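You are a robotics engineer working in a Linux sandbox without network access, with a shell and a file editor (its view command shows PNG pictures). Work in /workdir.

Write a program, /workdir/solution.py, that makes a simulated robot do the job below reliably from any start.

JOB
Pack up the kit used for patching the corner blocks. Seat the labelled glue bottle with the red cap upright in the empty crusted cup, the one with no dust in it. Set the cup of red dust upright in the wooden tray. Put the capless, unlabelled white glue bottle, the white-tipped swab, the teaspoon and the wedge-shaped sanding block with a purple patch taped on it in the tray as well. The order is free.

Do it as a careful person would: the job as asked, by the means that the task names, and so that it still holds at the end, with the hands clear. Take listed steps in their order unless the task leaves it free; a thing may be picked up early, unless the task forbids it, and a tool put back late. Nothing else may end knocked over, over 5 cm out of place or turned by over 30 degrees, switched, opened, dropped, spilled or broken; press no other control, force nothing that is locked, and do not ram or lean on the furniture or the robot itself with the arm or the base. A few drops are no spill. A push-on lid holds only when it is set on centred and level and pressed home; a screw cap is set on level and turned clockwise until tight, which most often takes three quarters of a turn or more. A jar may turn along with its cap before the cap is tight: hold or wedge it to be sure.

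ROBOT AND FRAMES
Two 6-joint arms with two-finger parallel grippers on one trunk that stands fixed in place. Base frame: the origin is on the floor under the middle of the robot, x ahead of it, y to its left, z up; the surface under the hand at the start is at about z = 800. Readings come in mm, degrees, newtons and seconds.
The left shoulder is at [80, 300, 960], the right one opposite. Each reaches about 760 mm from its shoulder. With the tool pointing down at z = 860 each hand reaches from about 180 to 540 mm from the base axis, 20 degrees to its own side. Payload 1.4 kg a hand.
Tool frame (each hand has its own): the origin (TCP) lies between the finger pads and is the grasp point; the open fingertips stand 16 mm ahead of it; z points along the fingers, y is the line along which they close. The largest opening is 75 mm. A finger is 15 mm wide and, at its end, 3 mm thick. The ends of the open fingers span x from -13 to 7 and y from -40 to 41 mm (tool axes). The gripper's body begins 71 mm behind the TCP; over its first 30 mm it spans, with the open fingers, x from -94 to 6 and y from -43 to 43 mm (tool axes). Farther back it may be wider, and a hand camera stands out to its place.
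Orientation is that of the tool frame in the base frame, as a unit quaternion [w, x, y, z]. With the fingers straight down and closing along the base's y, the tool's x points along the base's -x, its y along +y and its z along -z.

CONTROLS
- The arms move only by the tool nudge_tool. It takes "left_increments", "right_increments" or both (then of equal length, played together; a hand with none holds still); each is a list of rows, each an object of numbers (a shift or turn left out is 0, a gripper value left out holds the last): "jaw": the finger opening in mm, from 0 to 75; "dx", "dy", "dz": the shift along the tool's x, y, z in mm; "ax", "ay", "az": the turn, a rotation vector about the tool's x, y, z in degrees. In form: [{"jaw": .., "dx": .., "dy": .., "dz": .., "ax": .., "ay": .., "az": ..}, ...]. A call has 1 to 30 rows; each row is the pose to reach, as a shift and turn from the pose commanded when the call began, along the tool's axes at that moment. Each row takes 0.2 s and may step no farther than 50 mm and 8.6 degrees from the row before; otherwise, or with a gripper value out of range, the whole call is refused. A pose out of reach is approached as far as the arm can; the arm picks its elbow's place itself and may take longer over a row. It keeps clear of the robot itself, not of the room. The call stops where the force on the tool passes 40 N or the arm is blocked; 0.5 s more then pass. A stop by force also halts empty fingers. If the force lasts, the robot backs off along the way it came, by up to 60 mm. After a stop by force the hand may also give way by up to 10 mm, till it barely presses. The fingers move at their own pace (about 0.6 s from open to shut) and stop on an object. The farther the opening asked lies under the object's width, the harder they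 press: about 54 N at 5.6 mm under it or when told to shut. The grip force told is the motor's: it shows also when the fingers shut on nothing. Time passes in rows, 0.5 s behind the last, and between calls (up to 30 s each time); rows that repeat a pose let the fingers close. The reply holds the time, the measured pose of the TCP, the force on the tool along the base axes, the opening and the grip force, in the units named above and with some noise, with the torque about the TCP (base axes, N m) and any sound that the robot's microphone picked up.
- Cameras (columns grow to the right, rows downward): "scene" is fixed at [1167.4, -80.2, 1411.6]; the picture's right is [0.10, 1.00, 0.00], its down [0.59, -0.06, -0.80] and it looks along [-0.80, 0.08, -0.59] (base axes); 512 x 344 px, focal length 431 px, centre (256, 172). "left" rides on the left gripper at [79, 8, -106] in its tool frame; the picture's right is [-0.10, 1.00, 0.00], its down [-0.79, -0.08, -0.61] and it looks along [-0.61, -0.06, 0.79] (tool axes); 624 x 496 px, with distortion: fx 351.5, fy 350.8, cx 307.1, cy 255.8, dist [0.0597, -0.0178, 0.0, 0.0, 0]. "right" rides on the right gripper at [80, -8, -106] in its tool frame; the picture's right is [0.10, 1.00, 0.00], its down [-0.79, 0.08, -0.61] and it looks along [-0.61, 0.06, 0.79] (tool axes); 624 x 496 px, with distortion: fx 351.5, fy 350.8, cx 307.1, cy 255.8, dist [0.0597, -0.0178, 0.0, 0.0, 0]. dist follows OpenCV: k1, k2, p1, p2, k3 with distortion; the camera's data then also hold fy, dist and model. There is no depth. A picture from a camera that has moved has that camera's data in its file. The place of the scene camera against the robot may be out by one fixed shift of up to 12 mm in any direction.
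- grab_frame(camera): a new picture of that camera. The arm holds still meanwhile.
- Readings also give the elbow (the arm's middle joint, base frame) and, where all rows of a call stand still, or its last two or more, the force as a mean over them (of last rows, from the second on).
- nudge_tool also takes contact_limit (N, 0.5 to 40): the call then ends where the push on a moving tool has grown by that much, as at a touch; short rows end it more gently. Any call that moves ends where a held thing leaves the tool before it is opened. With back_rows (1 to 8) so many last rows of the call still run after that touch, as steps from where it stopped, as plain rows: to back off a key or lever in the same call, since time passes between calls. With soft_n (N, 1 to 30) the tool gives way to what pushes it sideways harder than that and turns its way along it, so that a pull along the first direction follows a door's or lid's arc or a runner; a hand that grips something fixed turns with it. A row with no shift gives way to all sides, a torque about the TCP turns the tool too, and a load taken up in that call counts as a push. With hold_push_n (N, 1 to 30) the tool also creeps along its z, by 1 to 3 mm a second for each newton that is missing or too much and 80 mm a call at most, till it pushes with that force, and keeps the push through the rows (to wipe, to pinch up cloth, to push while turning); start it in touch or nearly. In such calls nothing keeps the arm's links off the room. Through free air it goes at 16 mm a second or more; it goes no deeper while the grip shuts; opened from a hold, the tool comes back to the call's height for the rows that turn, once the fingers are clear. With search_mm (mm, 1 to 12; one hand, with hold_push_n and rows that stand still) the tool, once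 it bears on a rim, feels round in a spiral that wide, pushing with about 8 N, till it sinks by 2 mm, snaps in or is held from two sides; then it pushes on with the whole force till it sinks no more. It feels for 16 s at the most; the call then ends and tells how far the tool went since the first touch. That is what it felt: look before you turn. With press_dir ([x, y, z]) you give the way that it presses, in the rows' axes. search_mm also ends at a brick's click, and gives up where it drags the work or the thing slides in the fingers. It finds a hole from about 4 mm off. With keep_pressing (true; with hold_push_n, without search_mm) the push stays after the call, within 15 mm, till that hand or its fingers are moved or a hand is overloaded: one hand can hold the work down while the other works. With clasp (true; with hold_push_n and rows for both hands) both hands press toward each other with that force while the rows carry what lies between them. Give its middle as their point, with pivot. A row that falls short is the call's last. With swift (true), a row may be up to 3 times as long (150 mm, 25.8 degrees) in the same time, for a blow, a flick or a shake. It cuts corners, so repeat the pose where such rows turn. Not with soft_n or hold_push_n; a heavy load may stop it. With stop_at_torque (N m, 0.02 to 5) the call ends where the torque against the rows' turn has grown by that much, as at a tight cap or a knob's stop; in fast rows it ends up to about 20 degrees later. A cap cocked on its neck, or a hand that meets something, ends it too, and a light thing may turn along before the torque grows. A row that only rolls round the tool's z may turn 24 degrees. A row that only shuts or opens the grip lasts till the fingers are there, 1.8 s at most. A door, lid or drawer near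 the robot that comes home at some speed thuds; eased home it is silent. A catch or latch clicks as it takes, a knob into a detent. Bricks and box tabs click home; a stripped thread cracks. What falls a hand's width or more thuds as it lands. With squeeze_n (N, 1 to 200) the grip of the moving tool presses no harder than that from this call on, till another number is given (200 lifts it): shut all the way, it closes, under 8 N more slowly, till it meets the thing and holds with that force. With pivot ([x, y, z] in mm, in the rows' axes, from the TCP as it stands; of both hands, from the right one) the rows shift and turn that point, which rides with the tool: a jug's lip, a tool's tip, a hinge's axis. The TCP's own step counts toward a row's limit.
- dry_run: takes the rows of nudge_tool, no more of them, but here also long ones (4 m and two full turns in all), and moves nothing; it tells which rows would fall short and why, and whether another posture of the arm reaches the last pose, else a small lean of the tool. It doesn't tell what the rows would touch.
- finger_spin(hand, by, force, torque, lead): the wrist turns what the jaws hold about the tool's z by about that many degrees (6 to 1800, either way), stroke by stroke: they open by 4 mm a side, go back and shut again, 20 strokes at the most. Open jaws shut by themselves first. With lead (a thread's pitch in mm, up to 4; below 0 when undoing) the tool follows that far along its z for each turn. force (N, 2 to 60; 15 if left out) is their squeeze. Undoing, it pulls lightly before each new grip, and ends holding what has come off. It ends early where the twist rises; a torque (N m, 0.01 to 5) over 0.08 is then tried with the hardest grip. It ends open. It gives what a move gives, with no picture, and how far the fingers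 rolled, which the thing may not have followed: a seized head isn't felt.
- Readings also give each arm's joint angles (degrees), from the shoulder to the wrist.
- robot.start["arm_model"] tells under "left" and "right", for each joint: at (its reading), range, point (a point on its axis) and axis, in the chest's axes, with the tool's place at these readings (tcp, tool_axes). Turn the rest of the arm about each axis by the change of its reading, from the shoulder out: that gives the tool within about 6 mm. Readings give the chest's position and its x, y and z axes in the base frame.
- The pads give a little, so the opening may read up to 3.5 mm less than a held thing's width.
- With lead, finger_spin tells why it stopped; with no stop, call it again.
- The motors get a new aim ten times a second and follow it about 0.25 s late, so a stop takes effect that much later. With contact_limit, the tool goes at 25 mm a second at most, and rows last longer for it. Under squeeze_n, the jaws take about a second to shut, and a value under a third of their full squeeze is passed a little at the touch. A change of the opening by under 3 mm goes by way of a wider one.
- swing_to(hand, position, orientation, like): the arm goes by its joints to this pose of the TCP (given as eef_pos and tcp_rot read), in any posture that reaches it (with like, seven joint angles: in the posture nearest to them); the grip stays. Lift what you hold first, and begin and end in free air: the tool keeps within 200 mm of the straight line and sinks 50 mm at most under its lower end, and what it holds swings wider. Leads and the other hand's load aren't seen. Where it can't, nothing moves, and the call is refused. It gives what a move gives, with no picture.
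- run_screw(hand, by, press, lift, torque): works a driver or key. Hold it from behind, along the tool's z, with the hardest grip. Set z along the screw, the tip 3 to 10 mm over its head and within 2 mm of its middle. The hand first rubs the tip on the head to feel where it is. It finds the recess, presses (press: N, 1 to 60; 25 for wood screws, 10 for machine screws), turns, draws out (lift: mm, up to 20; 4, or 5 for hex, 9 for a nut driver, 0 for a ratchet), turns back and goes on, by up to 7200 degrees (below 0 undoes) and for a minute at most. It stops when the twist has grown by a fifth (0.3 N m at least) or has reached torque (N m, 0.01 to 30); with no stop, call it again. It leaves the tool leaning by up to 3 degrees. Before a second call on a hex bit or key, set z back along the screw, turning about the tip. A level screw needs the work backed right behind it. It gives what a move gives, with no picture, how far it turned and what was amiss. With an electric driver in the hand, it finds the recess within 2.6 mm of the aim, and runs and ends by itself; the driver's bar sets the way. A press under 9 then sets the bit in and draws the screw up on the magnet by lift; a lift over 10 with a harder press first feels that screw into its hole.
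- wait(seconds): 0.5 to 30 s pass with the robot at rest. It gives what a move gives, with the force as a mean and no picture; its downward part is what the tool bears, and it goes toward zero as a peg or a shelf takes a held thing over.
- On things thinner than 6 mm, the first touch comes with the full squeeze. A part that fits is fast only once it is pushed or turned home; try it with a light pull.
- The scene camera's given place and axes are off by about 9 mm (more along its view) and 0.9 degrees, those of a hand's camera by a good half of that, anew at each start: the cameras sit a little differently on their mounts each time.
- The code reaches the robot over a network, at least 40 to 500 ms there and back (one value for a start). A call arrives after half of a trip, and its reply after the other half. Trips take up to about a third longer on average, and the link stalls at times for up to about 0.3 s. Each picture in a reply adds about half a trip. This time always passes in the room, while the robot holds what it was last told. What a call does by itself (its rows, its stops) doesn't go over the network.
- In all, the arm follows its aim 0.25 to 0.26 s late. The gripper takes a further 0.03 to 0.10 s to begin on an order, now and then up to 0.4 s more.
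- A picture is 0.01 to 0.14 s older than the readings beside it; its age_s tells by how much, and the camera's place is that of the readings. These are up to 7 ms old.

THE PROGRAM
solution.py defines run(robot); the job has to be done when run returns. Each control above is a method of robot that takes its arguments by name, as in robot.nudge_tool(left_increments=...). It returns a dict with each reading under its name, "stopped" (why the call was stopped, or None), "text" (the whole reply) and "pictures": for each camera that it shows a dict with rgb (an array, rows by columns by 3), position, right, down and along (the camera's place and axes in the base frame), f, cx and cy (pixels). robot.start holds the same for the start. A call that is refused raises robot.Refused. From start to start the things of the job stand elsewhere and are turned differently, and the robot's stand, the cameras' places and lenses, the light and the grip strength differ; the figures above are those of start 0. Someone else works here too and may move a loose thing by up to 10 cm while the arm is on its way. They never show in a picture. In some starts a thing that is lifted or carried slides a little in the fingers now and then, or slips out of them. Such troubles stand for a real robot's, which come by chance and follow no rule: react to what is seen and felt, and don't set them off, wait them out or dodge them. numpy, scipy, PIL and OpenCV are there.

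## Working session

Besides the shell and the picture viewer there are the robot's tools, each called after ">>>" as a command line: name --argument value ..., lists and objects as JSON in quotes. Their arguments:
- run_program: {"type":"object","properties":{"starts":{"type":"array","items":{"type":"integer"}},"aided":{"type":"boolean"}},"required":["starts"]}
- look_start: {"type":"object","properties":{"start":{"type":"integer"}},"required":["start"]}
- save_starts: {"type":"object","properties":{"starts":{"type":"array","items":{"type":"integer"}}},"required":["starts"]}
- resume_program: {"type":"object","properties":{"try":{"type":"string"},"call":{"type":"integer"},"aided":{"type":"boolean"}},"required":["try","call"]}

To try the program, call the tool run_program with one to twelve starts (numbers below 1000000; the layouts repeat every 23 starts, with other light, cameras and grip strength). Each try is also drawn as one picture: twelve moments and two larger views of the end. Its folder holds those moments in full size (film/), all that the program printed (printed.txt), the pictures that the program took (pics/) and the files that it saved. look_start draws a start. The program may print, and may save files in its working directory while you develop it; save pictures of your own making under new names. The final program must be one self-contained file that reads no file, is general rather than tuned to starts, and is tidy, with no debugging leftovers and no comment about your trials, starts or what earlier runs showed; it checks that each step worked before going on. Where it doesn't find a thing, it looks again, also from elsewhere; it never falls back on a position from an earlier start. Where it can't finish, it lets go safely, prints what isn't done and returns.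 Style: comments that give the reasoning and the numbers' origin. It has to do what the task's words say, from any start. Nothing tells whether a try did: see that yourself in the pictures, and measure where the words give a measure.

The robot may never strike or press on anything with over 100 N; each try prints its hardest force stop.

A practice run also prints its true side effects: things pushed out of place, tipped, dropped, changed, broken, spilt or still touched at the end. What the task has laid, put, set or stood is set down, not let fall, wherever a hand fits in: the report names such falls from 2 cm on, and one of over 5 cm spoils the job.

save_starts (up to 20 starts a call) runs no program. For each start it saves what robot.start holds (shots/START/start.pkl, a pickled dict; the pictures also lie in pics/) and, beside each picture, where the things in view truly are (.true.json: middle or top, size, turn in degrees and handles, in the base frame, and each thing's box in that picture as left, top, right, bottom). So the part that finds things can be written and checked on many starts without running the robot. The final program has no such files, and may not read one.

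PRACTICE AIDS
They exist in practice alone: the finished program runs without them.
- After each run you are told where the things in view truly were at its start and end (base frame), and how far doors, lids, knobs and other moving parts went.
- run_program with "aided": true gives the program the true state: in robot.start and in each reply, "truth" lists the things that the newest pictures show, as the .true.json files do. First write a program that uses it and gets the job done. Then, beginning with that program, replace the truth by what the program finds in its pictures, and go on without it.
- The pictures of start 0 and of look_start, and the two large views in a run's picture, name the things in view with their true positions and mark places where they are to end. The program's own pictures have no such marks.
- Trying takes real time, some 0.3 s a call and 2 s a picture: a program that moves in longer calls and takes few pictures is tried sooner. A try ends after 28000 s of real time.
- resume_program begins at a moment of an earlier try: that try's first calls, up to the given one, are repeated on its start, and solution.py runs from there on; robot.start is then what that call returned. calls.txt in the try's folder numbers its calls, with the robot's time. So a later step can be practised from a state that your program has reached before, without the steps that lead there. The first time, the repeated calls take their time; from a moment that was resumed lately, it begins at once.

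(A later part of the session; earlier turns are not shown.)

```bash
cd /workdir && ls && wc -l src/*.py && cat build.py && cat src/a_geometry.py
```

```text
build.py
dev
pics
runs
shots
solution.py
src
start0
view
  261 src/a_geometry.py
  271 src/b_vision.py
  276 src/c_world.py
  247 src/d_plan.py
  305 src/e_job.py
 1360 total
import glob,sys
src=''.join(open(f).read() for f in sorted(glob.glob('/workdir/src/[a-z]_*.py')))
open('/workdir/dev/sol.py','w').write(src)
mode=sys.argv[1] if len(sys.argv)>1 else None
if mode=='final': open('/workdir/solution.py','w').write(src)
elif mode: open('/workdir/solution.py','w').write(src+'\n\n'+open(f'/workdir/dev/{mode}.py').read())
import contextlib
import itertools
import math

import cv2
import numpy as np
from numpy.linalg import inv, norm
from scipy.spatial import ConvexHull
from scipy.spatial.transform import Rotation

BENCH = 800.0  # height of the work surface, from the task
SIDE = {"left": 1, "right": -1}
OTHER = {"left": "right", "right": "left"}
rng = np.random.default_rng(0)


# ---------------------------------------------------------------- poses
# A pose is a 4 x 4 matrix (mm); turns are rotation vectors in degrees.
# The helpers also take stacks of poses, so that many can be tried at once.

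def vec(*components):
    return np.stack(np.broadcast_arrays(*components), -1).astype(float)


def unit(v):
    return v / (norm(v, axis=-1, keepdims=True) + 1e-9)


def frame(position=(0, 0, 0), turn=(0, 0, 0)):
    position, turn = np.broadcast_arrays(position, turn)
    pose = np.zeros(position.shape[:-1] + (4, 4))
    matrices = Rotation.from_rotvec(np.radians(turn).reshape(-1, 3)).as_matrix()
    pose[..., :3, :3] = matrices.reshape(position.shape + (3,))
    pose[..., :3, 3] = position
    pose[..., 3, 3] = 1
    return pose


def shift(x=0, y=0, z=0):
    return frame(vec(x, y, z))


def spin(x=0, y=0, z=0):
    return frame(turn=vec(x, y, z))


def from_six(six):
    return frame(six[..., :3], six[..., 3:])


def to_six(pose):
    turn = Rotation.from_matrix(pose[..., :3, :3].reshape(-1, 3, 3)).as_rotvec(degrees=True)
    return np.concatenate([pose[..., :3, 3], turn.reshape(pose.shape[:-2] + (3,))], -1)


def apply(pose, points):
    """Points (n x 3) of a pose's own frame, in the frame that the pose is given in."""
    return np.asarray(points, float) @ np.swapaxes(pose[..., :3, :3], -1, -2) + pose[..., None, :3, 3]


def apart(a, b):
    """Distance (mm) and angle (degrees) between two poses."""
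    six = to_six(inv(a) @ b)
    return norm(six[..., :3], axis=-1), norm(six[..., 3:], axis=-1)


def lean(pose):
    """How far a pose's z is off the vertical, in degrees."""
    return np.degrees(np.arccos(np.clip(pose[..., 2, 2], -1, 1)))


def grid(*axes):
    return np.array(list(itertools.product(*axes)), float)


# ---------------------------------------------------------------- shapes
# Sizes were measured from pictures of the things. A thing's frame stands at the middle of
# its foot, with z up and x along its length.

class Part:
    """A convex piece of one colour."""

    def __init__(self, colour, corners):
        self.colour, self.corners = colour, np.array(corners, float)
        hull = ConvexHull(self.corners)
        self.planes = np.unique(hull.equations.round(5), axis=0)
        normals = hull.equations[:, :3]
        self.edges = np.array([
            (self.corners[face[k - 1]], self.corners[face[k - 2]], normals[i], normals[j])
            for i, face in enumerate(hull.simplices) for k, j in enumerate(hull.neighbors[i])
            if i < j and normals[i] @ normals[j] < 0.99999])
        low, high = hull.min_bound, hull.max_bound
        self.middle, self.radius = (low + high) / 2, norm(high - low) / 2
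        self.halo = min(0.3 * np.median(high - low), 10)  # how far beside it colours are compared
        points = np.random.default_rng(0).uniform(low, high, (4000, 3))
        self.filling = points[(points @ self.planes[:, :3].T + self.planes[:, 3]).max(1) < 0][:24]

    def edge_samples(self, eye, spacing):
        """Points and directions along the outline and the sharp creases seen from the eye."""
        a, b, n1, n2 = self.edges.transpose(1, 0, 2)
        front1, front2 = ((eye - a) * n1).sum(1) > 0, ((eye - a) * n2).sum(1) > 0
        seen = (front1 != front2) | (front1 & ((n1 * n2).sum(1) < 0.75))
        a, b = a[seen], b[seen]
        ends = np.cumsum(norm(b - a, axis=1))
        at = np.arange(spacing / 2, ends.max(initial=0), spacing)
        i = np.searchsorted(ends, at)
        along = unit(b - a)[i]
        return b[i] - along * (ends[i] - at)[:, None], along

    def entry(self, eye, points, margin=0.0):
        """Where the ray from the eye (0) through each point (1) enters the part; inf for a miss."""
        depth = np.full(len(points), np.inf)
        near = norm(np.cross(unit(points - eye), self.middle - eye), axis=1) < self.radius + 2 * abs(margin)
        outside = self.planes[:, :3] @ eye + self.planes[:, 3] - margin
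        closing = (eye - points[near]) @ self.planes[:, :3].T + 1e-9
        t = outside / closing
        enters = np.where(closing > 0, t, 0).max(1).clip(0)
        depth[near] = np.where(enters < np.where(closing < 0, t, np.inf).min(1), enters, np.inf)
        return depth


def lathe(*rings, sides=24):
    """Corners of a round piece from (radius, height) pairs."""
    angle = np.arange(sides) * 2 * np.pi / sides
    return np.vstack([vec(r * np.cos(angle), r * np.sin(angle), z) for r, z in rings])


def rod(height, *rings):
    """The same, lying along x at a height."""
    return lathe(*rings, sides=10)[:, [2, 0, 1]] + (0, 0, height)


def strip(colour, *stations):
    """A piece of sheet from (x, half its width, height)."""
    return Part(colour, [(x, side * y, z + t) for x, y, z in stations for side in (1, -1) for t in (0, 1)])


def tray_parts():
    corners = [(1, 1), (-1, 1), (-1, -1), (1, -1)]
    profile = [(104.2, 84, 1), (104.2, 84, 49), (96.5, 76.3, 49), (95.8, 75.6, 8)]
    walls = [Part("tray", [(i * x, j * y, z) for i, j in (corners[k], corners[k - 1]) for x, y, z in profile])
             for k in range(4)]
    return walls + [Part("tray", grid((-96.5, 96.5), (-76.3, 76.3), (1, 7.9)))]


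# A finger in sections, in the tool frame: (z, least x, thickness). Its other edge runs along x = 7.
FINGER = np.array([(16, -5, 2.3), (-6, -22.4, 6.3), (-20, -36, 13), (-50, -88, 25), (-58, -88, 28)])


def fingers(opening, sections=FINGER):
    return [Part("hand", [(x, side * (opening / 2 + y), z) for z, back, thick in sections
                          for x in (7, back) for y in (0, thick)]) for side in (1, -1)]


def hand_parts(opening):
    """What a hand hides in a picture: its fingers, its body and its wrist."""
    return (fingers(opening, FINGER[:2]) + fingers(opening, FINGER[1:])
            + [Part("hand", grid((-94, 8), (-65, 65), (-58, -100))), Part("hand", grid((-110, 0), (-45, 45), (-100, -270)))])


TRAY, CUP, DUST, BLOCK, SWAB, SPOON = "tray", "empty cup", "dust cup", "sanding block", "swab", "teaspoon"
CAPPED, BARE = "labelled bottle", "capless bottle"
BOTTLE = [Part("white", lathe((12.5, 0), (16.4, 3), (16.4, 49), (13.5, 58), (9, 66), (6.3, 73))),
          Part("white", lathe((6.3, 72), (5.8, 81), sides=12))]
PARTS = {
    TRAY: tray_parts(),
    CUP: [Part("cup", lathe((35, 0), (39.3, 5), (40.3, 61.7))), Part("cup", lathe((38.3, 60), (38.3, 61.8)))],
    DUST: [Part("cup", lathe((30, 0), (33.8, 5), (34.6, 63.7))), Part("dust", lathe((32.7, 62), (32.7, 63.8)))],
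    CAPPED: BOTTLE + [Part("cap", lathe((6, 83.5), (6, 107), sides=12))],
    BARE: BOTTLE + [Part("white", lathe((2.6, 81), (1.3, 104), sides=8))],
    BLOCK: [Part("block", [(i * x, y, z) for i in (1, -1) for y in (-15.3, 15.3) for x, z in ((41.7, 0), (7, 35.8))]),
            Part("patch", [(-x, y, 43 - 1.032 * x + t) for x in (13, 39) for y in (-12, 12) for t in (-1, 0.3)])],
    SWAB: [Part("stick", rod(3.5, (2.1, -86), (2.1, 68))),
           Part("white", rod(4.5, (2.5, 64.5), (4.1, 70), (4.6, 76), (3.7, 82), (1, 86)))],
    SPOON: [Part("steel", lathe((1, 9.9), (0.6, 2)) * (22.9, 13.9, 1) + (48, 0, 0)),
            strip("handle", (25, 1.5, 12.5), (-50, 4.1, 0)), strip("handle", (-49, 4.1, 0), (-66, 4.1, 1.5), (-69, 2, 1.7))],
}
ROUND = (CUP, DUST, CAPPED, BARE)
# For keeping clear: boxes (x range, y range, z range). For round things x stands for the radius.
ANY = (-999, 999)
SOLIDS = {
    TRAY: [((96, 104.5), (-84, 84), (0, 50)), ((-104.5, -96), (-84, 84), (0, 50)),
           ((-104, 104), (76, 84.5), (0, 50)), ((-104, 104), (-84.5, -76), (0, 50))],
    CUP: [((37, 42), ANY, (0, 63))],
    DUST: [((32, 35.5), ANY, (0, 64)), ((-33, 33), ANY, (0, 39))],
    CAPPED: [((-17, 16.5), ANY, (0, 56)), ((-11, 11), ANY, (0, 68)), ((-6, 6), ANY, (0, 107))],
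    BARE: [((-17, 16.5), ANY, (0, 56)), ((-11, 11), ANY, (0, 68)), ((-6, 6), ANY, (0, 104))],
    BLOCK: [((-x, x), (-15.5, 15.5), (0, z)) for x, z in ((42, 10), (30, 23), (16, 36))],
    SWAB: [((-86, 66), (-2, 2), (0, 6)), ((66, 86), (-5, 5), (0, 9))],
    SPOON: [((-70, 25), (-4, 4), (0, 13)), ((25, 71), (-14, 14), (0, 10))],
}
# Points that stand for each thing when it is tested against the others.
SKINS = {
    TRAY: grid((-100, 0, 100), (-80, 0, 80), (25,)),
    CUP: lathe((40, 3), (41, 62), sides=12),
    DUST: lathe((33, 1), (35, 30), (36, 63), sides=14),
    CAPPED: lathe((16, 1), (16.5, 25), (16.5, 50), sides=10),
    BARE: lathe((16, 1), (16.5, 25), (16.5, 50), sides=10),
    BLOCK: np.vstack([grid((-42, -21, 0, 21, 42), (-15.5, 15.5), (1,)), grid((-7, 7), (-15.5, 15.5), (35,))]),
    SWAB: grid(np.linspace(-86, 86, 16), (-2, 2), (3,)),
    SPOON: np.vstack([grid(np.linspace(-70, 25, 8), (-3, 3), (4,)), lathe((1, 5), sides=10) * (22.5, 14.2, 1) + (48, 0, 0)]),
}


def gap(name, pose, points):
    """Distance of points from a thing; below zero inside it."""
    local = apply(inv(pose), points)
    if name in ROUND:
        local = vec(np.hypot(local[..., 0], local[..., 1]), 0, local[..., 2])
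    gaps = []
    for box in np.array(SOLIDS[name]):
        x, y, z = (abs(local[..., k] - box[k].mean()) - np.ptp(box[k]) / 2 for k in range(3))
        most = np.maximum(x, np.maximum(y, z))
        gaps.append(np.where(most < 0, most, np.sqrt(x.clip(0) ** 2 + y.clip(0) ** 2 + z.clip(0) ** 2)))
    return np.min(gaps, axis=0)


# ---------------------------------------------------------------- arms
# Links and ranges are those of robot.start["arm_model"]. Joints: azimuth, shoulder, elbow,
# wrist pitch, wrist swing, roll.
UPPER_ARM, FOREARM, ELBOW_STRAIGHT = 264, math.hypot(60, 245), math.degrees(math.atan2(60, 245))
JOINT_LOW, JOINT_HIGH = np.array([(-140, -88, 2, -88, -88, -118), (140, 118, 175, 88, 88, 118)])


def shoulder(hand):
    return np.array([60, 300 * SIDE[hand], 960])


def azimuth(hand, point):
    offset = point[..., :2] - shoulder(hand)[:2]
    return np.degrees(np.arctan2(offset[..., 1], offset[..., 0]))


def forward(hand, joints):
    around, upper, elbow, pitch, swing, roll = np.moveaxis(joints, -1, 0)
    return (frame(shoulder(hand), vec(0, 0, around)) @ frame((20, 0, 0), vec(0, upper, 0))
            @ frame((0, 0, UPPER_ARM), vec(0, elbow, 0)) @ frame((-60, 0, 245), vec(0, pitch, 0))
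            @ frame((0, 0, 73.8), vec(-swing, 0, 0)) @ spin(z=roll) @ shift(44, 0, 166.5))


def inverse(hand, tool):
    """Joint angles for a tool pose, and the distance from shoulder to wrist that it needs."""
    wrist = apply(tool, [(-44, 0, -166.5)])[..., 0, :]
    around = azimuth(hand, wrist)
    axes = spin(z=-around) @ tool
    pitch = np.arctan2(axes[..., 0, 2], axes[..., 2, 2]) % (2 * np.pi)
    swing, roll = np.arcsin(axes[..., 1, 2].clip(-1, 1)), np.arctan2(axes[..., 1, 0], axes[..., 1, 1])
    wrist = wrist - shoulder(hand)
    out = np.hypot(wrist[..., 0], wrist[..., 1]) - 20 - 73.8 * np.sin(pitch)
    up = wrist[..., 2] - 73.8 * np.cos(pitch)
    span = np.hypot(out, up)
    bend = np.arccos(np.clip((span ** 2 - UPPER_ARM ** 2 - FOREARM ** 2) / (2 * UPPER_ARM * FOREARM), -1, 1))
    upper = np.arctan2(out, up) - np.arctan2(FOREARM * np.sin(bend), UPPER_ARM + FOREARM * np.cos(bend))
    upper, elbow, pitch, swing, roll = np.degrees([upper, bend, pitch, swing, roll])
    elbow = elbow + ELBOW_STRAIGHT
    return vec(around, upper, elbow, pitch - upper - elbow, swing, roll), span


def pointing(position, heading, tilt):
    """A tool pose whose fingers lean from straight down toward a heading; the camera trails behind."""
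    return frame(position, vec(0, 0, heading)) @ spin(y=180 - np.asarray(tilt))
```

```bash
cd /workdir && cat src/b_vision.py
```

```text
# ---------------------------------------------------------------- pictures
# Colours are taken as logarithms and against the bench in the same picture, which takes out
# exposure and colour cast. Channels: brightness, warmth log(R/B), pinkness log(R B / G G).
COLOURS = {  # mean and spread of each surface, measured over many lights
    "bench": ((-0.06, 0.00, 0.000), (0.22, 0.035, 0.018)),
    "tray": ((-0.10, 0.33, -0.080), (0.45, 0.090, 0.035)),
    "cup": ((-0.35, 0.03, -0.050), (0.35, 0.080, 0.022)),
    "dust": ((-0.65, 0.26, 0.150), (0.35, 0.120, 0.060)),
    "white": ((0.18, -0.21, -0.035), (0.32, 0.065, 0.035)),
    "cap": ((-0.55, 0.72, 0.640), (0.45, 0.280, 0.220)),
    "block": ((0.17, 0.03, -0.050), (0.25, 0.100, 0.030)),
    "patch": ((0.10, -0.03, 0.130), (0.30, 0.090, 0.055)),
    "stick": ((0.00, 0.27, -0.160), (0.25, 0.130, 0.070)),
    "steel": ((-0.30, -0.13, -0.025), (0.45, 0.060, 0.035)),
    "handle": ((-0.30, -0.12, -0.020), (0.40, 0.060, 0.035)),
    "hand": ((-1.15, -0.11, -0.010), (0.28, 0.090, 0.030)),
    "floor": ((-0.25, -0.15, 0.020), (0.18, 0.025, 0.016)),
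}
# A search starts from how a thing looks in plan: its main colour, the height at which to slice,
# half its length and width there, the step for turning that slice, and further turns to try.
SLICES = {
    TRAY: ("tray", 25, 104, 84, 10, [0]),
    CUP: ("cup", 33, 38, 38, 180, [0]),
    DUST: ("cup", 33, 33, 33, 180, [0]),
    CAPPED: ("white", 35, 16, 16, 180, [0]),
    BARE: ("white", 35, 16, 16, 180, [0]),
    BLOCK: ("block", 15, 30, 16, 30, range(0, 360, 30)),
    SWAB: ("stick", 4, 78, 2.5, 4, [0, 180]),
    SPOON: ("steel", 7, 68, 5, 6, [0, 180]),
}
ROUGHNESS = {TRAY: 1.2, CUP: 0.8, DUST: 0.8, SPOON: 0.7}  # mm by which rounded or crusted edges stray from the shapes
DUST_DEPTH = 25  # the dust lies this far under the cup's rim
# The weight of colour beside edges in a score. Colour tells things apart, but close to a hand
# its shadow and its mirror image spoil it, so a thing once found is followed mostly by its edges.
FINDING, FOLLOWING = 0.5, 0.2


class View:
    """One picture, with its camera's pose and the known things that stand in the way."""

    def __init__(self, picture, hands):
        self.hands = hands  # each hand's parts at its present opening
        self.pose, self.blockers = None, {}  # set by the World; blockers: name -> (parts, pose)
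        self.focal = np.array([picture["f"], picture.get("fy", picture["f"])])
        self.centre = np.array([picture["cx"], picture["cy"]]) - 0.5
        self.dist = picture.get("dist", (0, 0))[:2]
        self.size = np.array(picture["rgb"].shape[1::-1])
        logs = np.log(cv2.GaussianBlur(picture["rgb"].astype(np.float32), (0, 0), 0.8) + 8)
        red, green, blue = cv2.split(logs)
        self.colour = np.dstack([logs.mean(2), red - blue, red + blue - 2 * green])
        # Edges of hue count too: wood on wood differs little in brightness.
        layers = np.dstack([logs.mean(2), 3 * cv2.GaussianBlur(np.dstack([red - green, green - blue]), (0, 0), 0.9)])
        gx, gy = cv2.Sobel(layers, -1, 1, 0) / 8, cv2.Sobel(layers, -1, 0, 1) / 8
        self.tensor = np.dstack([(gx * gx).sum(2), (gx * gy).sum(2), (gy * gy).sum(2)])
        self.glare = np.clip(cv2.blur(picture["rgb"].max(2).astype(np.float32), (3, 3)) - 240, 0, 12) / 12
        self.like = {}

    def classify(self, bench_colour):
        """Work out, for each colour, how like it each pixel is (0 to 1)."""
        colour = self.colour - np.float32(bench_colour)
        density = {}
        for name, (mean, spread) in COLOURS.items():
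            d = (colour - np.float32(mean)) / np.float32(spread)
            # Student's t: its long tails allow for glare and shade.
            density[name] = (1 + np.einsum("ijk,ijk->ij", d, d) / 4) ** -3.5 / math.prod(spread)
        # Several colours overlap, so the likeliest is only a weak rival; the grounds are full ones.
        rivals = 0.3 * np.max(list(density.values()), axis=0) + 6
        ground = density.pop("bench") + density["tray"]
        backdrop = ground + density.pop("floor") + density["hand"]
        for name, own in density.items():
            kin = density["tray"] if name in ("tray", "stick") else own if name == "hand" else 0
            self.like[name] = 1.3 * own / (own + rivals + backdrop - kin)
        for name, chance in (("block", 0.7), ("white", 0.7), ("patch", 0.3), ("stick", 0.3)):
            self.like[name] = np.maximum(self.like[name], chance * self.glare)  # burnt out, pale things lose their hue
        self.like["ground"] = 1.3 * ground / (0.7 * ground + 2 * rivals)

    def pixels(self, points, pose=np.eye(4)):
        seen = apply(inv(self.pose) @ pose, points)
        flat = seen[..., :2] / np.maximum(seen[..., 2:], 1)
        r2 = np.minimum((flat * flat).sum(-1, keepdims=True), 2.5)
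        return flat * (1 + self.dist[0] * r2 + self.dist[1] * r2 * r2) * self.focal + self.centre

    def shows(self, points, but=None):
        """Which points are in the picture and hidden by no known thing, but for the named one."""
        pixels = self.pixels(points)
        shown = ((pixels > 3) & (pixels < self.size - 4)).all(1) & (apply(inv(self.pose), points)[:, 2] > 20)
        for name, (parts, pose) in self.blockers.items():
            if name != but:
                eye, local = (inv(pose) @ self.pose)[:3, 3], apply(inv(pose), points)
                for part in parts:
                    shown &= part.entry(eye, local, 1.5 if name in SIDE else -0.5) > 1
        return shown

    @staticmethod
    def sample(image, pixels):
        where = pixels.reshape(-1, pixels.shape[-2], 2).astype(np.float32)
        values = cv2.remap(image, where, None, cv2.INTER_LINEAR, borderMode=cv2.BORDER_REPLICATE)
        return values.reshape(pixels.shape[:-1] + image.shape[2:])

    def edge(self, pixels, normals):
        """Strength of an edge that runs square to the normal, less what runs along it."""
        t, nx, ny = self.sample(self.tensor, pixels), normals[..., 0], normals[..., 1]
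        across = t[..., 0] * nx * nx + 2 * t[..., 1] * nx * ny + t[..., 2] * ny * ny
        return (np.sqrt(abs(across)) - np.sqrt(abs(t[..., 0] + t[..., 2] - across))).clip(0)


def sureness(strength):
    """Edge strength on a scale from 0 to 1; the grain of the wood stays under the half."""
    return strength / (strength + 0.02)


class Outline:
    """What a thing near a pose must show in a view: edges, and probes of colour on and beside it."""

    def __init__(self, view, name, pose, parts=None, spacing=5):
        self.view, parts = view, parts or PARTS[name]
        eye = (inv(pose) @ view.pose)[:3, 3]
        self.pixel = norm(eye - parts[0].middle) / view.focal[0]  # mm that a pixel covers
        step = max(spacing * self.pixel, spacing * parts[0].radius / 100)
        samples = [part.edge_samples(eye, step) for part in parts]
        points, along = (np.vstack(column) for column in zip(*samples))
        probes = [part.filling for part in parts]
        for part, (at, direction) in zip(parts, samples):
            aside = unit(np.cross(direction, at - eye)) * max(part.halo, 3 * self.pixel)
            probes += [(at + aside)[::2], (at - aside)[::2]]
        probes = np.vstack(probes)

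        front = np.min([part.entry(eye, points, -0.4) for part in parts], axis=0) > 1
        shown = front & view.shows(apply(pose, points), name)
        self.points, self.along = points[shown], along[shown]
        self.share = shown.sum() / max(front.sum(), 1)  # how much of the thing is in sight

        depth = np.array([part.entry(eye, probes) for part in parts])
        colours = np.where(np.isfinite(depth.min(0)), np.array([part.colour for part in parts])[depth.argmin(0)], "")
        if name == DUST:  # a ray into the mouth meets the dust or, if it is flat, the far wall
            rays = probes - eye
            on_dust = eye + rays * ((64 - DUST_DEPTH - eye[2]) / rays[:, 2:])
            colours[(colours == "dust") & (norm(on_dust[:, :2], axis=1) > 31)] = "cup"
        shown = view.shows(apply(pose, probes), name)
        self.beside = probes[shown & (colours == "")]
        groups = {part.colour: probes[shown & (colours == part.colour)] for part in parts}
        self.on = {colour: group for colour, group in groups.items() if len(group) >= 3}
        self.main = parts[0].colour
        # What tells the thing from its likes (tip, cap, bowl) must show; patch and dust may face away.
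        self.whole = self.share * math.prod(0.85 if colour in ("patch", "dust") else 0.5
                                            for colour in groups if colour not in self.on)
        self.usable = len(self.points) >= 8 and len(self.beside) >= 3 and len(self.on) > 0

    def normals(self, poses):
        pixels = self.view.pixels(self.points, poses)
        return pixels, unit(self.view.pixels(self.points + self.along, poses) - pixels)[..., ::-1] * (1, -1)

    def colour_fit(self, poses):
        """Each colour where it belongs (the worst counts most), and plain ground beside the thing."""
        def share(colour, probes):
            return self.view.sample(self.view.like[colour], self.view.pixels(probes, poses)).mean(-1)

        on = len(self.on) / sum(1 / (share(colour, probes) + 0.03) for colour, probes in self.on.items())
        return on * (1 - share(self.main, self.beside)).clip(0) * (0.4 + 0.6 * share("ground", self.beside))

    def edge_fit(self, poses):
        return sureness(self.view.edge(*self.normals(poses))).mean(-1)

    def score(self, poses, hue):
        return self.edge_fit(poses) * (self.colour_fit(poses) + 0.003) ** hue


def likeness(view, name, pose):
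    """How surely a picture shows this very thing at a pose."""
    outline = Outline(view, name, pose)
    return outline.score(pose, FINDING) * outline.whole ** 0.7 if outline.usable else 0.0


def climb(view, name, pose, spread, rounds, hue, parts=None):
    """Random search round a pose, narrower each round. `spread` (6 x 6) turns unit noise into
    shifts and turns of the thing. Gives the best score and pose."""
    score = 0.0
    for i in range(rounds):
        outline = Outline(view, name, pose, parts)
        if not outline.usable:
            return 0.0, pose
        steps = rng.normal(size=(250, 6)) @ spread.T * 0.55 ** i
        steps[0] = 0
        poses = pose @ from_six(steps)
        scores = outline.score(poses, hue)
        score, pose = scores.max(), poses[scores.argmax()]
    return score, pose


def blobs(view, name, low, high, ground):
    """Rough poses, best first, where a level slice through the picture looks like the thing in plan."""
    colour, height, length, width, turn_step, _ = SLICES[name]
    step, rim = max(2, width / 5), max(7, width / 2)
    xs, ys = (np.arange(a - length, b + length, step) for a, b in zip(low, high))
    points = vec(xs[:, None], ys, height)
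    points[..., 2] += ground(points)
    pixels = view.pixels(points)
    inside = ((pixels > 0) & (pixels < view.size)).all(-1)
    like, plain = (view.sample(view.like[c], pixels) * inside for c in (colour, "ground"))
    span = np.arange(-(length + rim) // step, (length + rim) // step + 2) * step
    turns, fits = range(0, 180, turn_step), []
    for turn in turns:
        x, y, _ = abs(apply(spin(z=-turn), vec(span[:, None], span, 0))).transpose(2, 0, 1)
        beyond = np.hypot(x, y) - length if name in ROUND else np.maximum(x - length, y - width)
        on, beside = (k / k.sum() for k in (beyond < 0, (beyond > step) & (beyond < step + rim)))
        fits.append(cv2.filter2D(like, -1, on - 0.7 * beside) * (0.3 + cv2.filter2D(plain, -1, beside)))
    fit, turn = np.max(fits, axis=0), np.take(turns, np.argmax(fits, axis=0))
    peak = (fit == cv2.dilate(fit, np.ones((11, 11)))) & (fit > 0.03)
    peak &= ((points[..., :2] >= low) & (points[..., :2] <= high)).all(-1)
    order = np.argsort(-fit[peak])[:40]
    return frame(points[peak] - (0, 0, height), vec(0, 0, turn[peak]))[order] if peak.any() else []


def search(view, name, low, high, ground, barred, most=5):
    """Find a thing standing anywhere in a rectangle. Gives the best score and pose."""
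    _, _, length, width, turn_step, turns = SLICES[name]
    spread = np.diag([min(0.3 * length, 12), min(0.4 * width + 1, 12), 0, 0, 0, (name not in ROUND) * 0.4 * turn_step])
    starts = [pose for pose in blobs(view, name, low, high, ground) if not barred(pose)][:most]

    def attempt(pose, spread, rounds):
        pose = climb(view, name, pose, spread, rounds, FINDING)[1]
        return likeness(view, name, pose) * (not barred(pose)), pose

    tries = sorted((attempt(pose @ spin(z=turn), spread, 1) for pose in starts for turn in turns), key=lambda t: -t[0])
    return max((attempt(pose, 0.7 * spread, 4) for _, pose in tries[:most]), key=lambda t: t[0], default=(0.0, None))


def measure(view, name, pose, doubt, parts=None):
    """Fit all six freedoms of a thing to the edges near its outline.

    Gives the pose and rows A, z that sum up the evidence: A d = z +- 1 for a further small
    move d of the thing. A single picture leaves some freedoms open, and A says which;
    `doubt` (a covariance) only keeps those from wandering during the fit."""
    start, restraint = pose, inv(doubt)
    for reach in (5, 4, 3, 2.5, 2):  # pixels searched on either side of the outline
        outline = Outline(view, name, pose, parts, spacing=3)
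        if not outline.usable:
            return None
        pixels, normals = outline.normals(pose)
        offsets = np.arange(-reach, reach + 0.1, 0.25)
        across = pixels[:, None] + offsets[:, None] * normals[:, None]
        sideways = normals[:, None, ::-1] * (1, -1)
        strength = np.mean([view.edge(across + k * sideways, normals[:, None]) for k in (-1.5, 0, 1.5)], axis=0)
        best = (strength * np.exp(-0.5 * (offsets / reach) ** 2)).argmax(1)
        found = offsets[best]
        # An edge is good to half a pixel and to the truth of the shape. Neighbours err alike,
        # so a whole outline counts as about 50 separate readings.
        depth = apply(inv(view.pose) @ pose, outline.points)[:, 2]
        noise = 0.5 ** 2 + (ROUGHNESS.get(name, 0.4) * view.focal[0] / depth) ** 2
        trust = sureness(strength[np.arange(len(best)), best]) ** 2 * (abs(found) < reach) / noise
        trust *= min(1, 50 * outline.share / len(best))
        moved = view.pixels(outline.points, pose @ from_six(0.05 * np.eye(6)))
        slope = ((moved - pixels) * normals).sum(-1).T / 0.05
        step = np.zeros(6)
        for _ in range(4):
            weight = trust / (1 + ((found - slope @ step) / (reach / 3)) ** 2)
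            information = slope.T @ (slope * weight[:, None])
            pull = slope.T @ (weight * found)
            step = np.linalg.solve(information + restraint, pull - restraint @ to_six(inv(start) @ pose))
        pose = pose @ from_six(step)
    # However many edges agree, a shape is true only to 1 % in size (and so in distance) and
    # to a degree or so; a long thing's turn is better known.
    sight = (inv(pose) @ view.pose)[:3, 3]
    floor = np.diag([0.3 ** 2 + (0.4 * outline.pixel) ** 2] * 3 + [(60 / np.ptp(outline.points, axis=0).max()) ** 2] * 3)
    floor[:3, :3] += np.outer(sight, sight) * 0.01 ** 2
    damp = inv(np.eye(6) + information @ floor)
    values, vectors = np.linalg.eigh(damp @ information)
    roots = np.sqrt(values.clip(1e-6))
    return pose, roots[:, None] * vectors.T, vectors.T @ damp @ (pull - information @ step) / roots
```

```bash
cd /workdir && cat src/c_world.py
```

```text
# ---------------------------------------------------------------- what is where
FLOORS = {TRAY: 8, CUP: 3}  # thickness of their bottoms
BENCH_AREA = np.array([(280, -520), (830, 470)])  # all that an arm could reach
HEAP = 250  # the heap of corner blocks begins no nearer than this behind the tray's middle
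BENCH_POINTS = grid(range(430, 740, 12), range(-400, 330, 15), (BENCH,))
FOUND = 0.38  # in finding, true matches mostly score 0.45 to 0.75, chance ones under 0.35
PROVEN = 0.33  # the same, for a thing whose place another picture gave
# In following, bare bench scores about 0.15, and a true match at least a tenth more than this:
KEPT = {TRAY: 0.48, CUP: 0.4, DUST: 0.4, CAPPED: 0.33, BARE: 0.31, BLOCK: 0.37, SWAB: 0.48, SPOON: 0.42}
PLAY = np.array([1.5, 1.5, 1.5, 0.4, 0.4, 0.4])  # what a hand's error changes by from posture to posture
# A held thing moves mostly in the plane of the pads: a little as it is gripped, hardly at all
# from look to look, and by a good deal if it slides.
SEATING, CREEP, SLIDE = (1.5, 0.5, 1.5, 1.5, 1.5, 1.5), (0.8, 0.2, 0.8, 0.3, 0.3, 0.3), (7, 1, 7, 4, 12, 4)


def camera_pose(picture):
    return np.vstack([np.column_stack([picture[k] for k in ("right", "down", "along", "position")]), (0, 0, 0, 1)])


def read_pose(reply, hand):
    turn = Rotation.from_quat(np.roll(reply[hand + "_tcp_rot"], -1)).as_rotvec(degrees=True)
    return frame(reply[hand + "_eef_pos"], turn)


class World:
    """A Kalman filter over the poses of the things and the errors of the cameras and joints.

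    Readings are degrees and millimetres off, but a hand's camera sees both its fingertips and
    things of known size standing on the bench, which fixes where the fingers truly are."""

    def __init__(self, robot):
        self.robot = robot
        start = robot.start
        blocks = ["scene", *PARTS, *itertools.product(SIDE, ("joints", "play", "mount"))]
        self.block = {key: slice(6 * i, 6 * i + 6) for i, key in enumerate(blocks)}
        self.error = np.zeros(6 * len(blocks))
        self.cover = np.zeros((len(self.error),) * 2)
        self.anchor, self.holder = {}, {}  # thing -> its pose (in the hand, if held); thing -> hand
        self.proven = set()  # things that a hand's camera has told from their likes
        self.bench = {camera: [] for camera in start["pictures"]}  # its colour in each picture so far
        self.scene = camera_pose(start["pictures"]["scene"])
        self.reset("scene", (10, 10, 12, 1, 1, 1))
        self.joints, self.opening, self.mount, self.calibrated = {}, {}, {}, dict.fromkeys(SIDE, 0)
        for hand in SIDE:
            self.mount[hand] = inv(read_pose(start, hand)) @ camera_pose(start["pictures"][hand])
            self.joints[hand] = inverse(hand, read_pose(start, hand))[0]
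            self.reset((hand, "joints"), (1, 1, 1, 2, 2, 2))
            self.reset((hand, "play"), PLAY)
            self.reset((hand, "mount"), (4, 4, 4, 0.6, 0.6, 0.6))
        self.read(start)

    def reset(self, key, spread):
        block = self.block[key]
        self.error[block] = self.cover[block] = self.cover[:, block] = 0
        self.loosen(key, spread)

    def loosen(self, key, spread):
        self.cover[self.block[key], self.block[key]] += np.diag(np.square(spread))

    def read(self, reply):
        for hand in SIDE:
            self.opening[hand] = reply[hand + "_opening"]
            self.move_to(hand, read_pose(reply, hand))

    def move_to(self, hand, reading):
        """The farther a hand has gone, the less its last error says about the next."""
        distance, angle = apart(forward(hand, self.joints[hand]), reading)
        keep, block = math.exp(-distance / 400 - angle / 90), self.block[hand, "play"]
        self.error[block] *= keep
        self.cover[block] *= keep
        self.cover[:, block] *= keep
        self.loosen((hand, "play"), PLAY * math.sqrt(1 - keep ** 2))
        self.joints[hand] = inverse(hand, reading)[0]

    def pose(self, key, error=None):
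        """The true pose of a hand or a thing."""
        error = self.error if error is None else error
        if key in SIDE:
            joints = self.joints[key] + error[..., self.block[key, "joints"]]
            return forward(key, joints) @ from_six(error[..., self.block[key, "play"]])
        own = from_six(error[..., self.block[key]])
        if key in self.holder:
            return self.pose(self.holder[key], error) @ own @ self.anchor[key]
        return self.anchor[key] @ own

    def camera(self, name, error=None):
        error = self.error if error is None else error
        if name == "scene":
            return self.scene @ from_six(error[..., self.block[name]])
        return self.pose(name, error) @ self.mount[name] @ from_six(error[..., self.block[name, "mount"]])

    def joints_for(self, hand, tools):
        """What the joints will read when the hand truly has these poses, and the arm's span then."""
        joints, span = inverse(hand, tools @ inv(from_six(self.error[self.block[hand, "play"]])))
        return joints - self.error[self.block[hand, "joints"]], span

    def standing(self, but=None):
        return {name: self.pose(name) for name in self.anchor if name not in self.holder and name != but}

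    def within(self, name, points):
        """Which points lie over the inside of the tray or of the empty cup."""
        local = apply(inv(self.pose(name)), points)[..., :2]
        return (abs(local) < (96.5, 76.5)).all(-1) if name == TRAY else norm(local, axis=-1) < 38.5

    def inside(self, name, box):
        return name in self.anchor and box in self.anchor and bool(self.within(box, self.pose(name)[None, :3, 3])[0])

    def held(self, hand):
        return next((name for name, holder in self.holder.items() if holder == hand), None)

    def ground(self, points, but=None):
        height = np.full(points.shape[:-1], BENCH)
        for name, floor in FLOORS.items():
            if name in self.anchor and name != but:
                height += floor * self.within(name, points)
        return height

    def stand(self, name, pose, doubt):
        """Note a thing as standing level near this pose, to within `doubt` mm."""
        self.holder.pop(name, None)
        turn = math.degrees(math.atan2(pose[1, 0], pose[0, 0]))
        self.anchor[name] = frame((*pose[:2, 3], self.ground(pose[None, :3, 3], name)[0]), (0, 0, turn))
        self.reset(name, (doubt, doubt, 0.4, 0.3, 0.3, 0 if name in ROUND else doubt / 2))

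    def hold(self, name, hand, grip):
        self.holder[name], self.anchor[name] = hand, inv(grip)
        self.reset(name, SEATING)

    def forget(self, name):
        self.holder.pop(name, None)
        self.anchor.pop(name, None)
        self.proven.discard(name)

    def relative(self, camera, key, origin):
        """Where a camera should see a thing, as a small move from `origin`, and how each error bears on that."""
        errors = self.error + 0.01 * np.eye(len(self.error) + 1, len(self.error), -1)
        seen = to_six(inv(origin) @ inv(self.camera(camera, errors)) @ self.pose(key, errors))
        return seen[0], (seen[1:] - seen[0]).T / 0.01

    def doubt(self, view, camera, key):
        """Covariance of where a camera should see a thing, in the thing's own axes."""
        _, slope = self.relative(camera, key, inv(view.pose) @ self.pose(key))
        return slope @ self.cover @ slope.T

    def absorb(self, view, camera, key, pose, parts=None):
        """Measure a thing closely and update the filter, unless that goes against all known so far."""
        fit = measure(view, key, pose, self.doubt(view, camera, key) + np.eye(6), parts)
        if fit is None:
            return False
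        pose, rows, values = fit
        expected, slope = self.relative(camera, key, inv(view.pose) @ pose)
        rows, surprise = rows @ slope, values - rows @ expected
        spread = rows @ self.cover @ rows.T
        chi_square = surprise @ np.linalg.solve(spread + np.eye(6), surprise)
        if chi_square > 45:
            return False
        gain = self.cover @ rows.T @ inv(spread + np.eye(6) * max(1, chi_square / 6))  # odd readings count less
        self.error += gain @ surprise
        self.cover -= gain @ rows @ self.cover
        self.aim(view, camera)
        return True

    def aim(self, view, camera):
        """Bring a view up to date with the filter."""
        view.pose = self.camera(camera)
        view.blockers = {name: (PARTS[name], self.pose(name)) for name in self.anchor}
        view.blockers.update({hand: (view.hands[hand], self.pose(hand)) for hand in SIDE})

    def follow(self, view, camera, key, parts=None):
        """Search for a thing as far round its expected pose as the filter is in doubt."""
        pose = self.pose(key)
        values, vectors = np.linalg.eigh(self.doubt(view, camera, key))
        spread = vectors * np.sqrt(values.clip(0)) * 1.3
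        rounds = 3 + int(math.log2(1 + norm(spread[:3]) / 2))
        return max((climb(view, key, pose, spread, rounds, FOLLOWING, parts) for _ in range(rounds - 2)), key=lambda t: t[0])

    def barred(self, view, name, pose):
        """Whether a match must be false, since the thing can't stand there."""
        others, place = self.standing(but=name), pose[:3, 3]
        if (place[:2] < BENCH_AREA[0]).any() or (place[:2] > BENCH_AREA[1]).any():
            return True
        if name in FLOORS and any(self.within(box, place[None])[0] for box in FLOORS if box in others):
            return True
        # The corner blocks heaped behind the kit have the sanding block's shape, but no patch.
        if name == BLOCK and TRAY in others and place[0] - others[TRAY][0, 3] > HEAP:
            return "patch" not in Outline(view, name, pose).on
        points = apply(pose, np.vstack([SKINS[name], PARTS[name][0].filling]))
        return any(gap(other, at, points).min() < -5 or (other in ROUND and other != CUP and norm(at[:3, 3] - place) < 25)
                   for other, at in others.items())

    def seek(self, view, name, area):
        """Search an area for a thing that stands free of the others."""
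        return search(view, name, *area, lambda points: self.ground(points, name), lambda pose: self.barred(view, name, pose))

    def snap(self, camera):
        picture = self.robot.grab_frame(camera=camera)["pictures"][camera]
        if camera in SIDE:
            self.move_to(camera, camera_pose(picture) @ inv(self.mount[camera]))
        view = View(picture, {hand: hand_parts(self.opening[hand]) for hand in SIDE})
        self.aim(view, camera)
        # A camera keeps its exposure, so earlier pictures stand in where little bench shows.
        pixels = view.pixels(BENCH_POINTS[view.shows(BENCH_POINTS)])
        if len(pixels) >= 40:
            self.bench[camera].append(np.median(view.sample(view.colour, pixels), axis=0))
        view.classify(np.median(self.bench[camera][-5:] or [np.median(view.colour[-100:], axis=(0, 1))], axis=0))
        return view

    def roam(self, view, camera, name, keenly):
        """The best match for a thing that has slid in the fingers or been moved, by up to 10 cm."""
        pose = self.pose(name)
        if name in self.holder:
            spread = self.relative(camera, name, inv(view.pose) @ pose)[1][:, self.block[name]] * SLIDE
            return max((climb(view, name, pose, spread * k, 6, FOLLOWING) for k in (0.5, 1, 1, 2)), key=lambda match: match[0])
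        spread = np.diag([12, 12, 0, 0, 0, 8 * (name not in ROUND)])
        score, there = self.seek(view, name, (pose[:2, 3] - 130, pose[:2, 3] + 130))
        matches = [climb(view, name, there, spread / 8, 2, FOLLOWING)] if score > FOUND else []
        if keenly:  # colour can't be relied on from close by, so edges alone are tried as well
            matches += [climb(view, name, pose, spread * k, 6, FOLLOWING) for k in (1, 1, 2.5, 2.5)]
        enough = min(0.4, 0.7 * Outline(view, name, pose).share)
        matches = [(score, at) for score, at in matches
                   if Outline(view, name, at).share > enough and not self.barred(view, name, at)]
        return max(matches, key=lambda match: match[0], default=(0.0, pose))

    def relocate(self, name, pose):
        if name in self.holder:
            return self.hold(name, self.holder[name], inv(pose) @ self.pose(self.holder[name]))
        was = self.pose(name)
        riders = {other: at for other, at in self.standing(but=name).items() if name in FLOORS and self.inside(other, name)}
        self.stand(name, pose, 15)
        if apart(was, pose)[0] > 25:
            self.proven.discard(name)
        for other, at in riders.items():
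            self.stand(other, self.pose(name) @ inv(was) @ at, 10)

    def look(self, camera, *focus):
        """Take a picture and learn from it, with most care for the things in focus.
        Gives the score of each thing that it shows, and 0 for one that it should show but doesn't."""
        view = self.snap(camera)
        if camera in SIDE and self.opening[camera] > 70 and self.calibrated[camera] < 3:
            tips = fingers(self.opening[camera], FINGER[:2])
            score, pose = self.follow(view, camera, camera, parts=tips)
            self.calibrated[camera] += bool(score > PROVEN and self.absorb(view, camera, camera, pose, tips))

        # Large things first: they fix the camera, and the search for the small ones narrows.
        scores, doubtful = {}, []
        for name in [name for name in PARTS if name in self.anchor]:
            outline = Outline(view, name, self.pose(name))
            if not outline.usable or outline.share < (0.15 if name in focus else 0.3):
                continue
            if name in self.holder:
                self.loosen(name, CREEP)
            scores[name], pose = self.follow(view, camera, name)
            if name in focus or not (scores[name] > KEPT[name] + 0.12 and self.absorb(view, camera, name, pose)):
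                doubtful.append(name)

        for name in doubtful:
            score, pose = self.follow(view, camera, name)
            other, there = self.roam(view, camera, name, name in focus)
            stays = score > max(KEPT[name], other - 0.06) and self.absorb(view, camera, name, pose)
            if not stays and other > max(KEPT[name], score - 0.03):
                self.relocate(name, there)
                self.absorb(view, camera, name, there)
                score = other
            scores[name] = score * (score > KEPT[name])

        for name in [name for name in PARTS if name not in self.anchor]:
            score, pose = self.seek(view, name, BENCH_AREA)
            if score > FOUND:
                self.stand(name, pose, 40)
                self.absorb(view, camera, name, pose)
                scores[name] = score
        if camera in SIDE:
            self.proven.update(name for name in scores if scores[name] and likeness(view, name, self.pose(name)) > PROVEN)
        return scores
```

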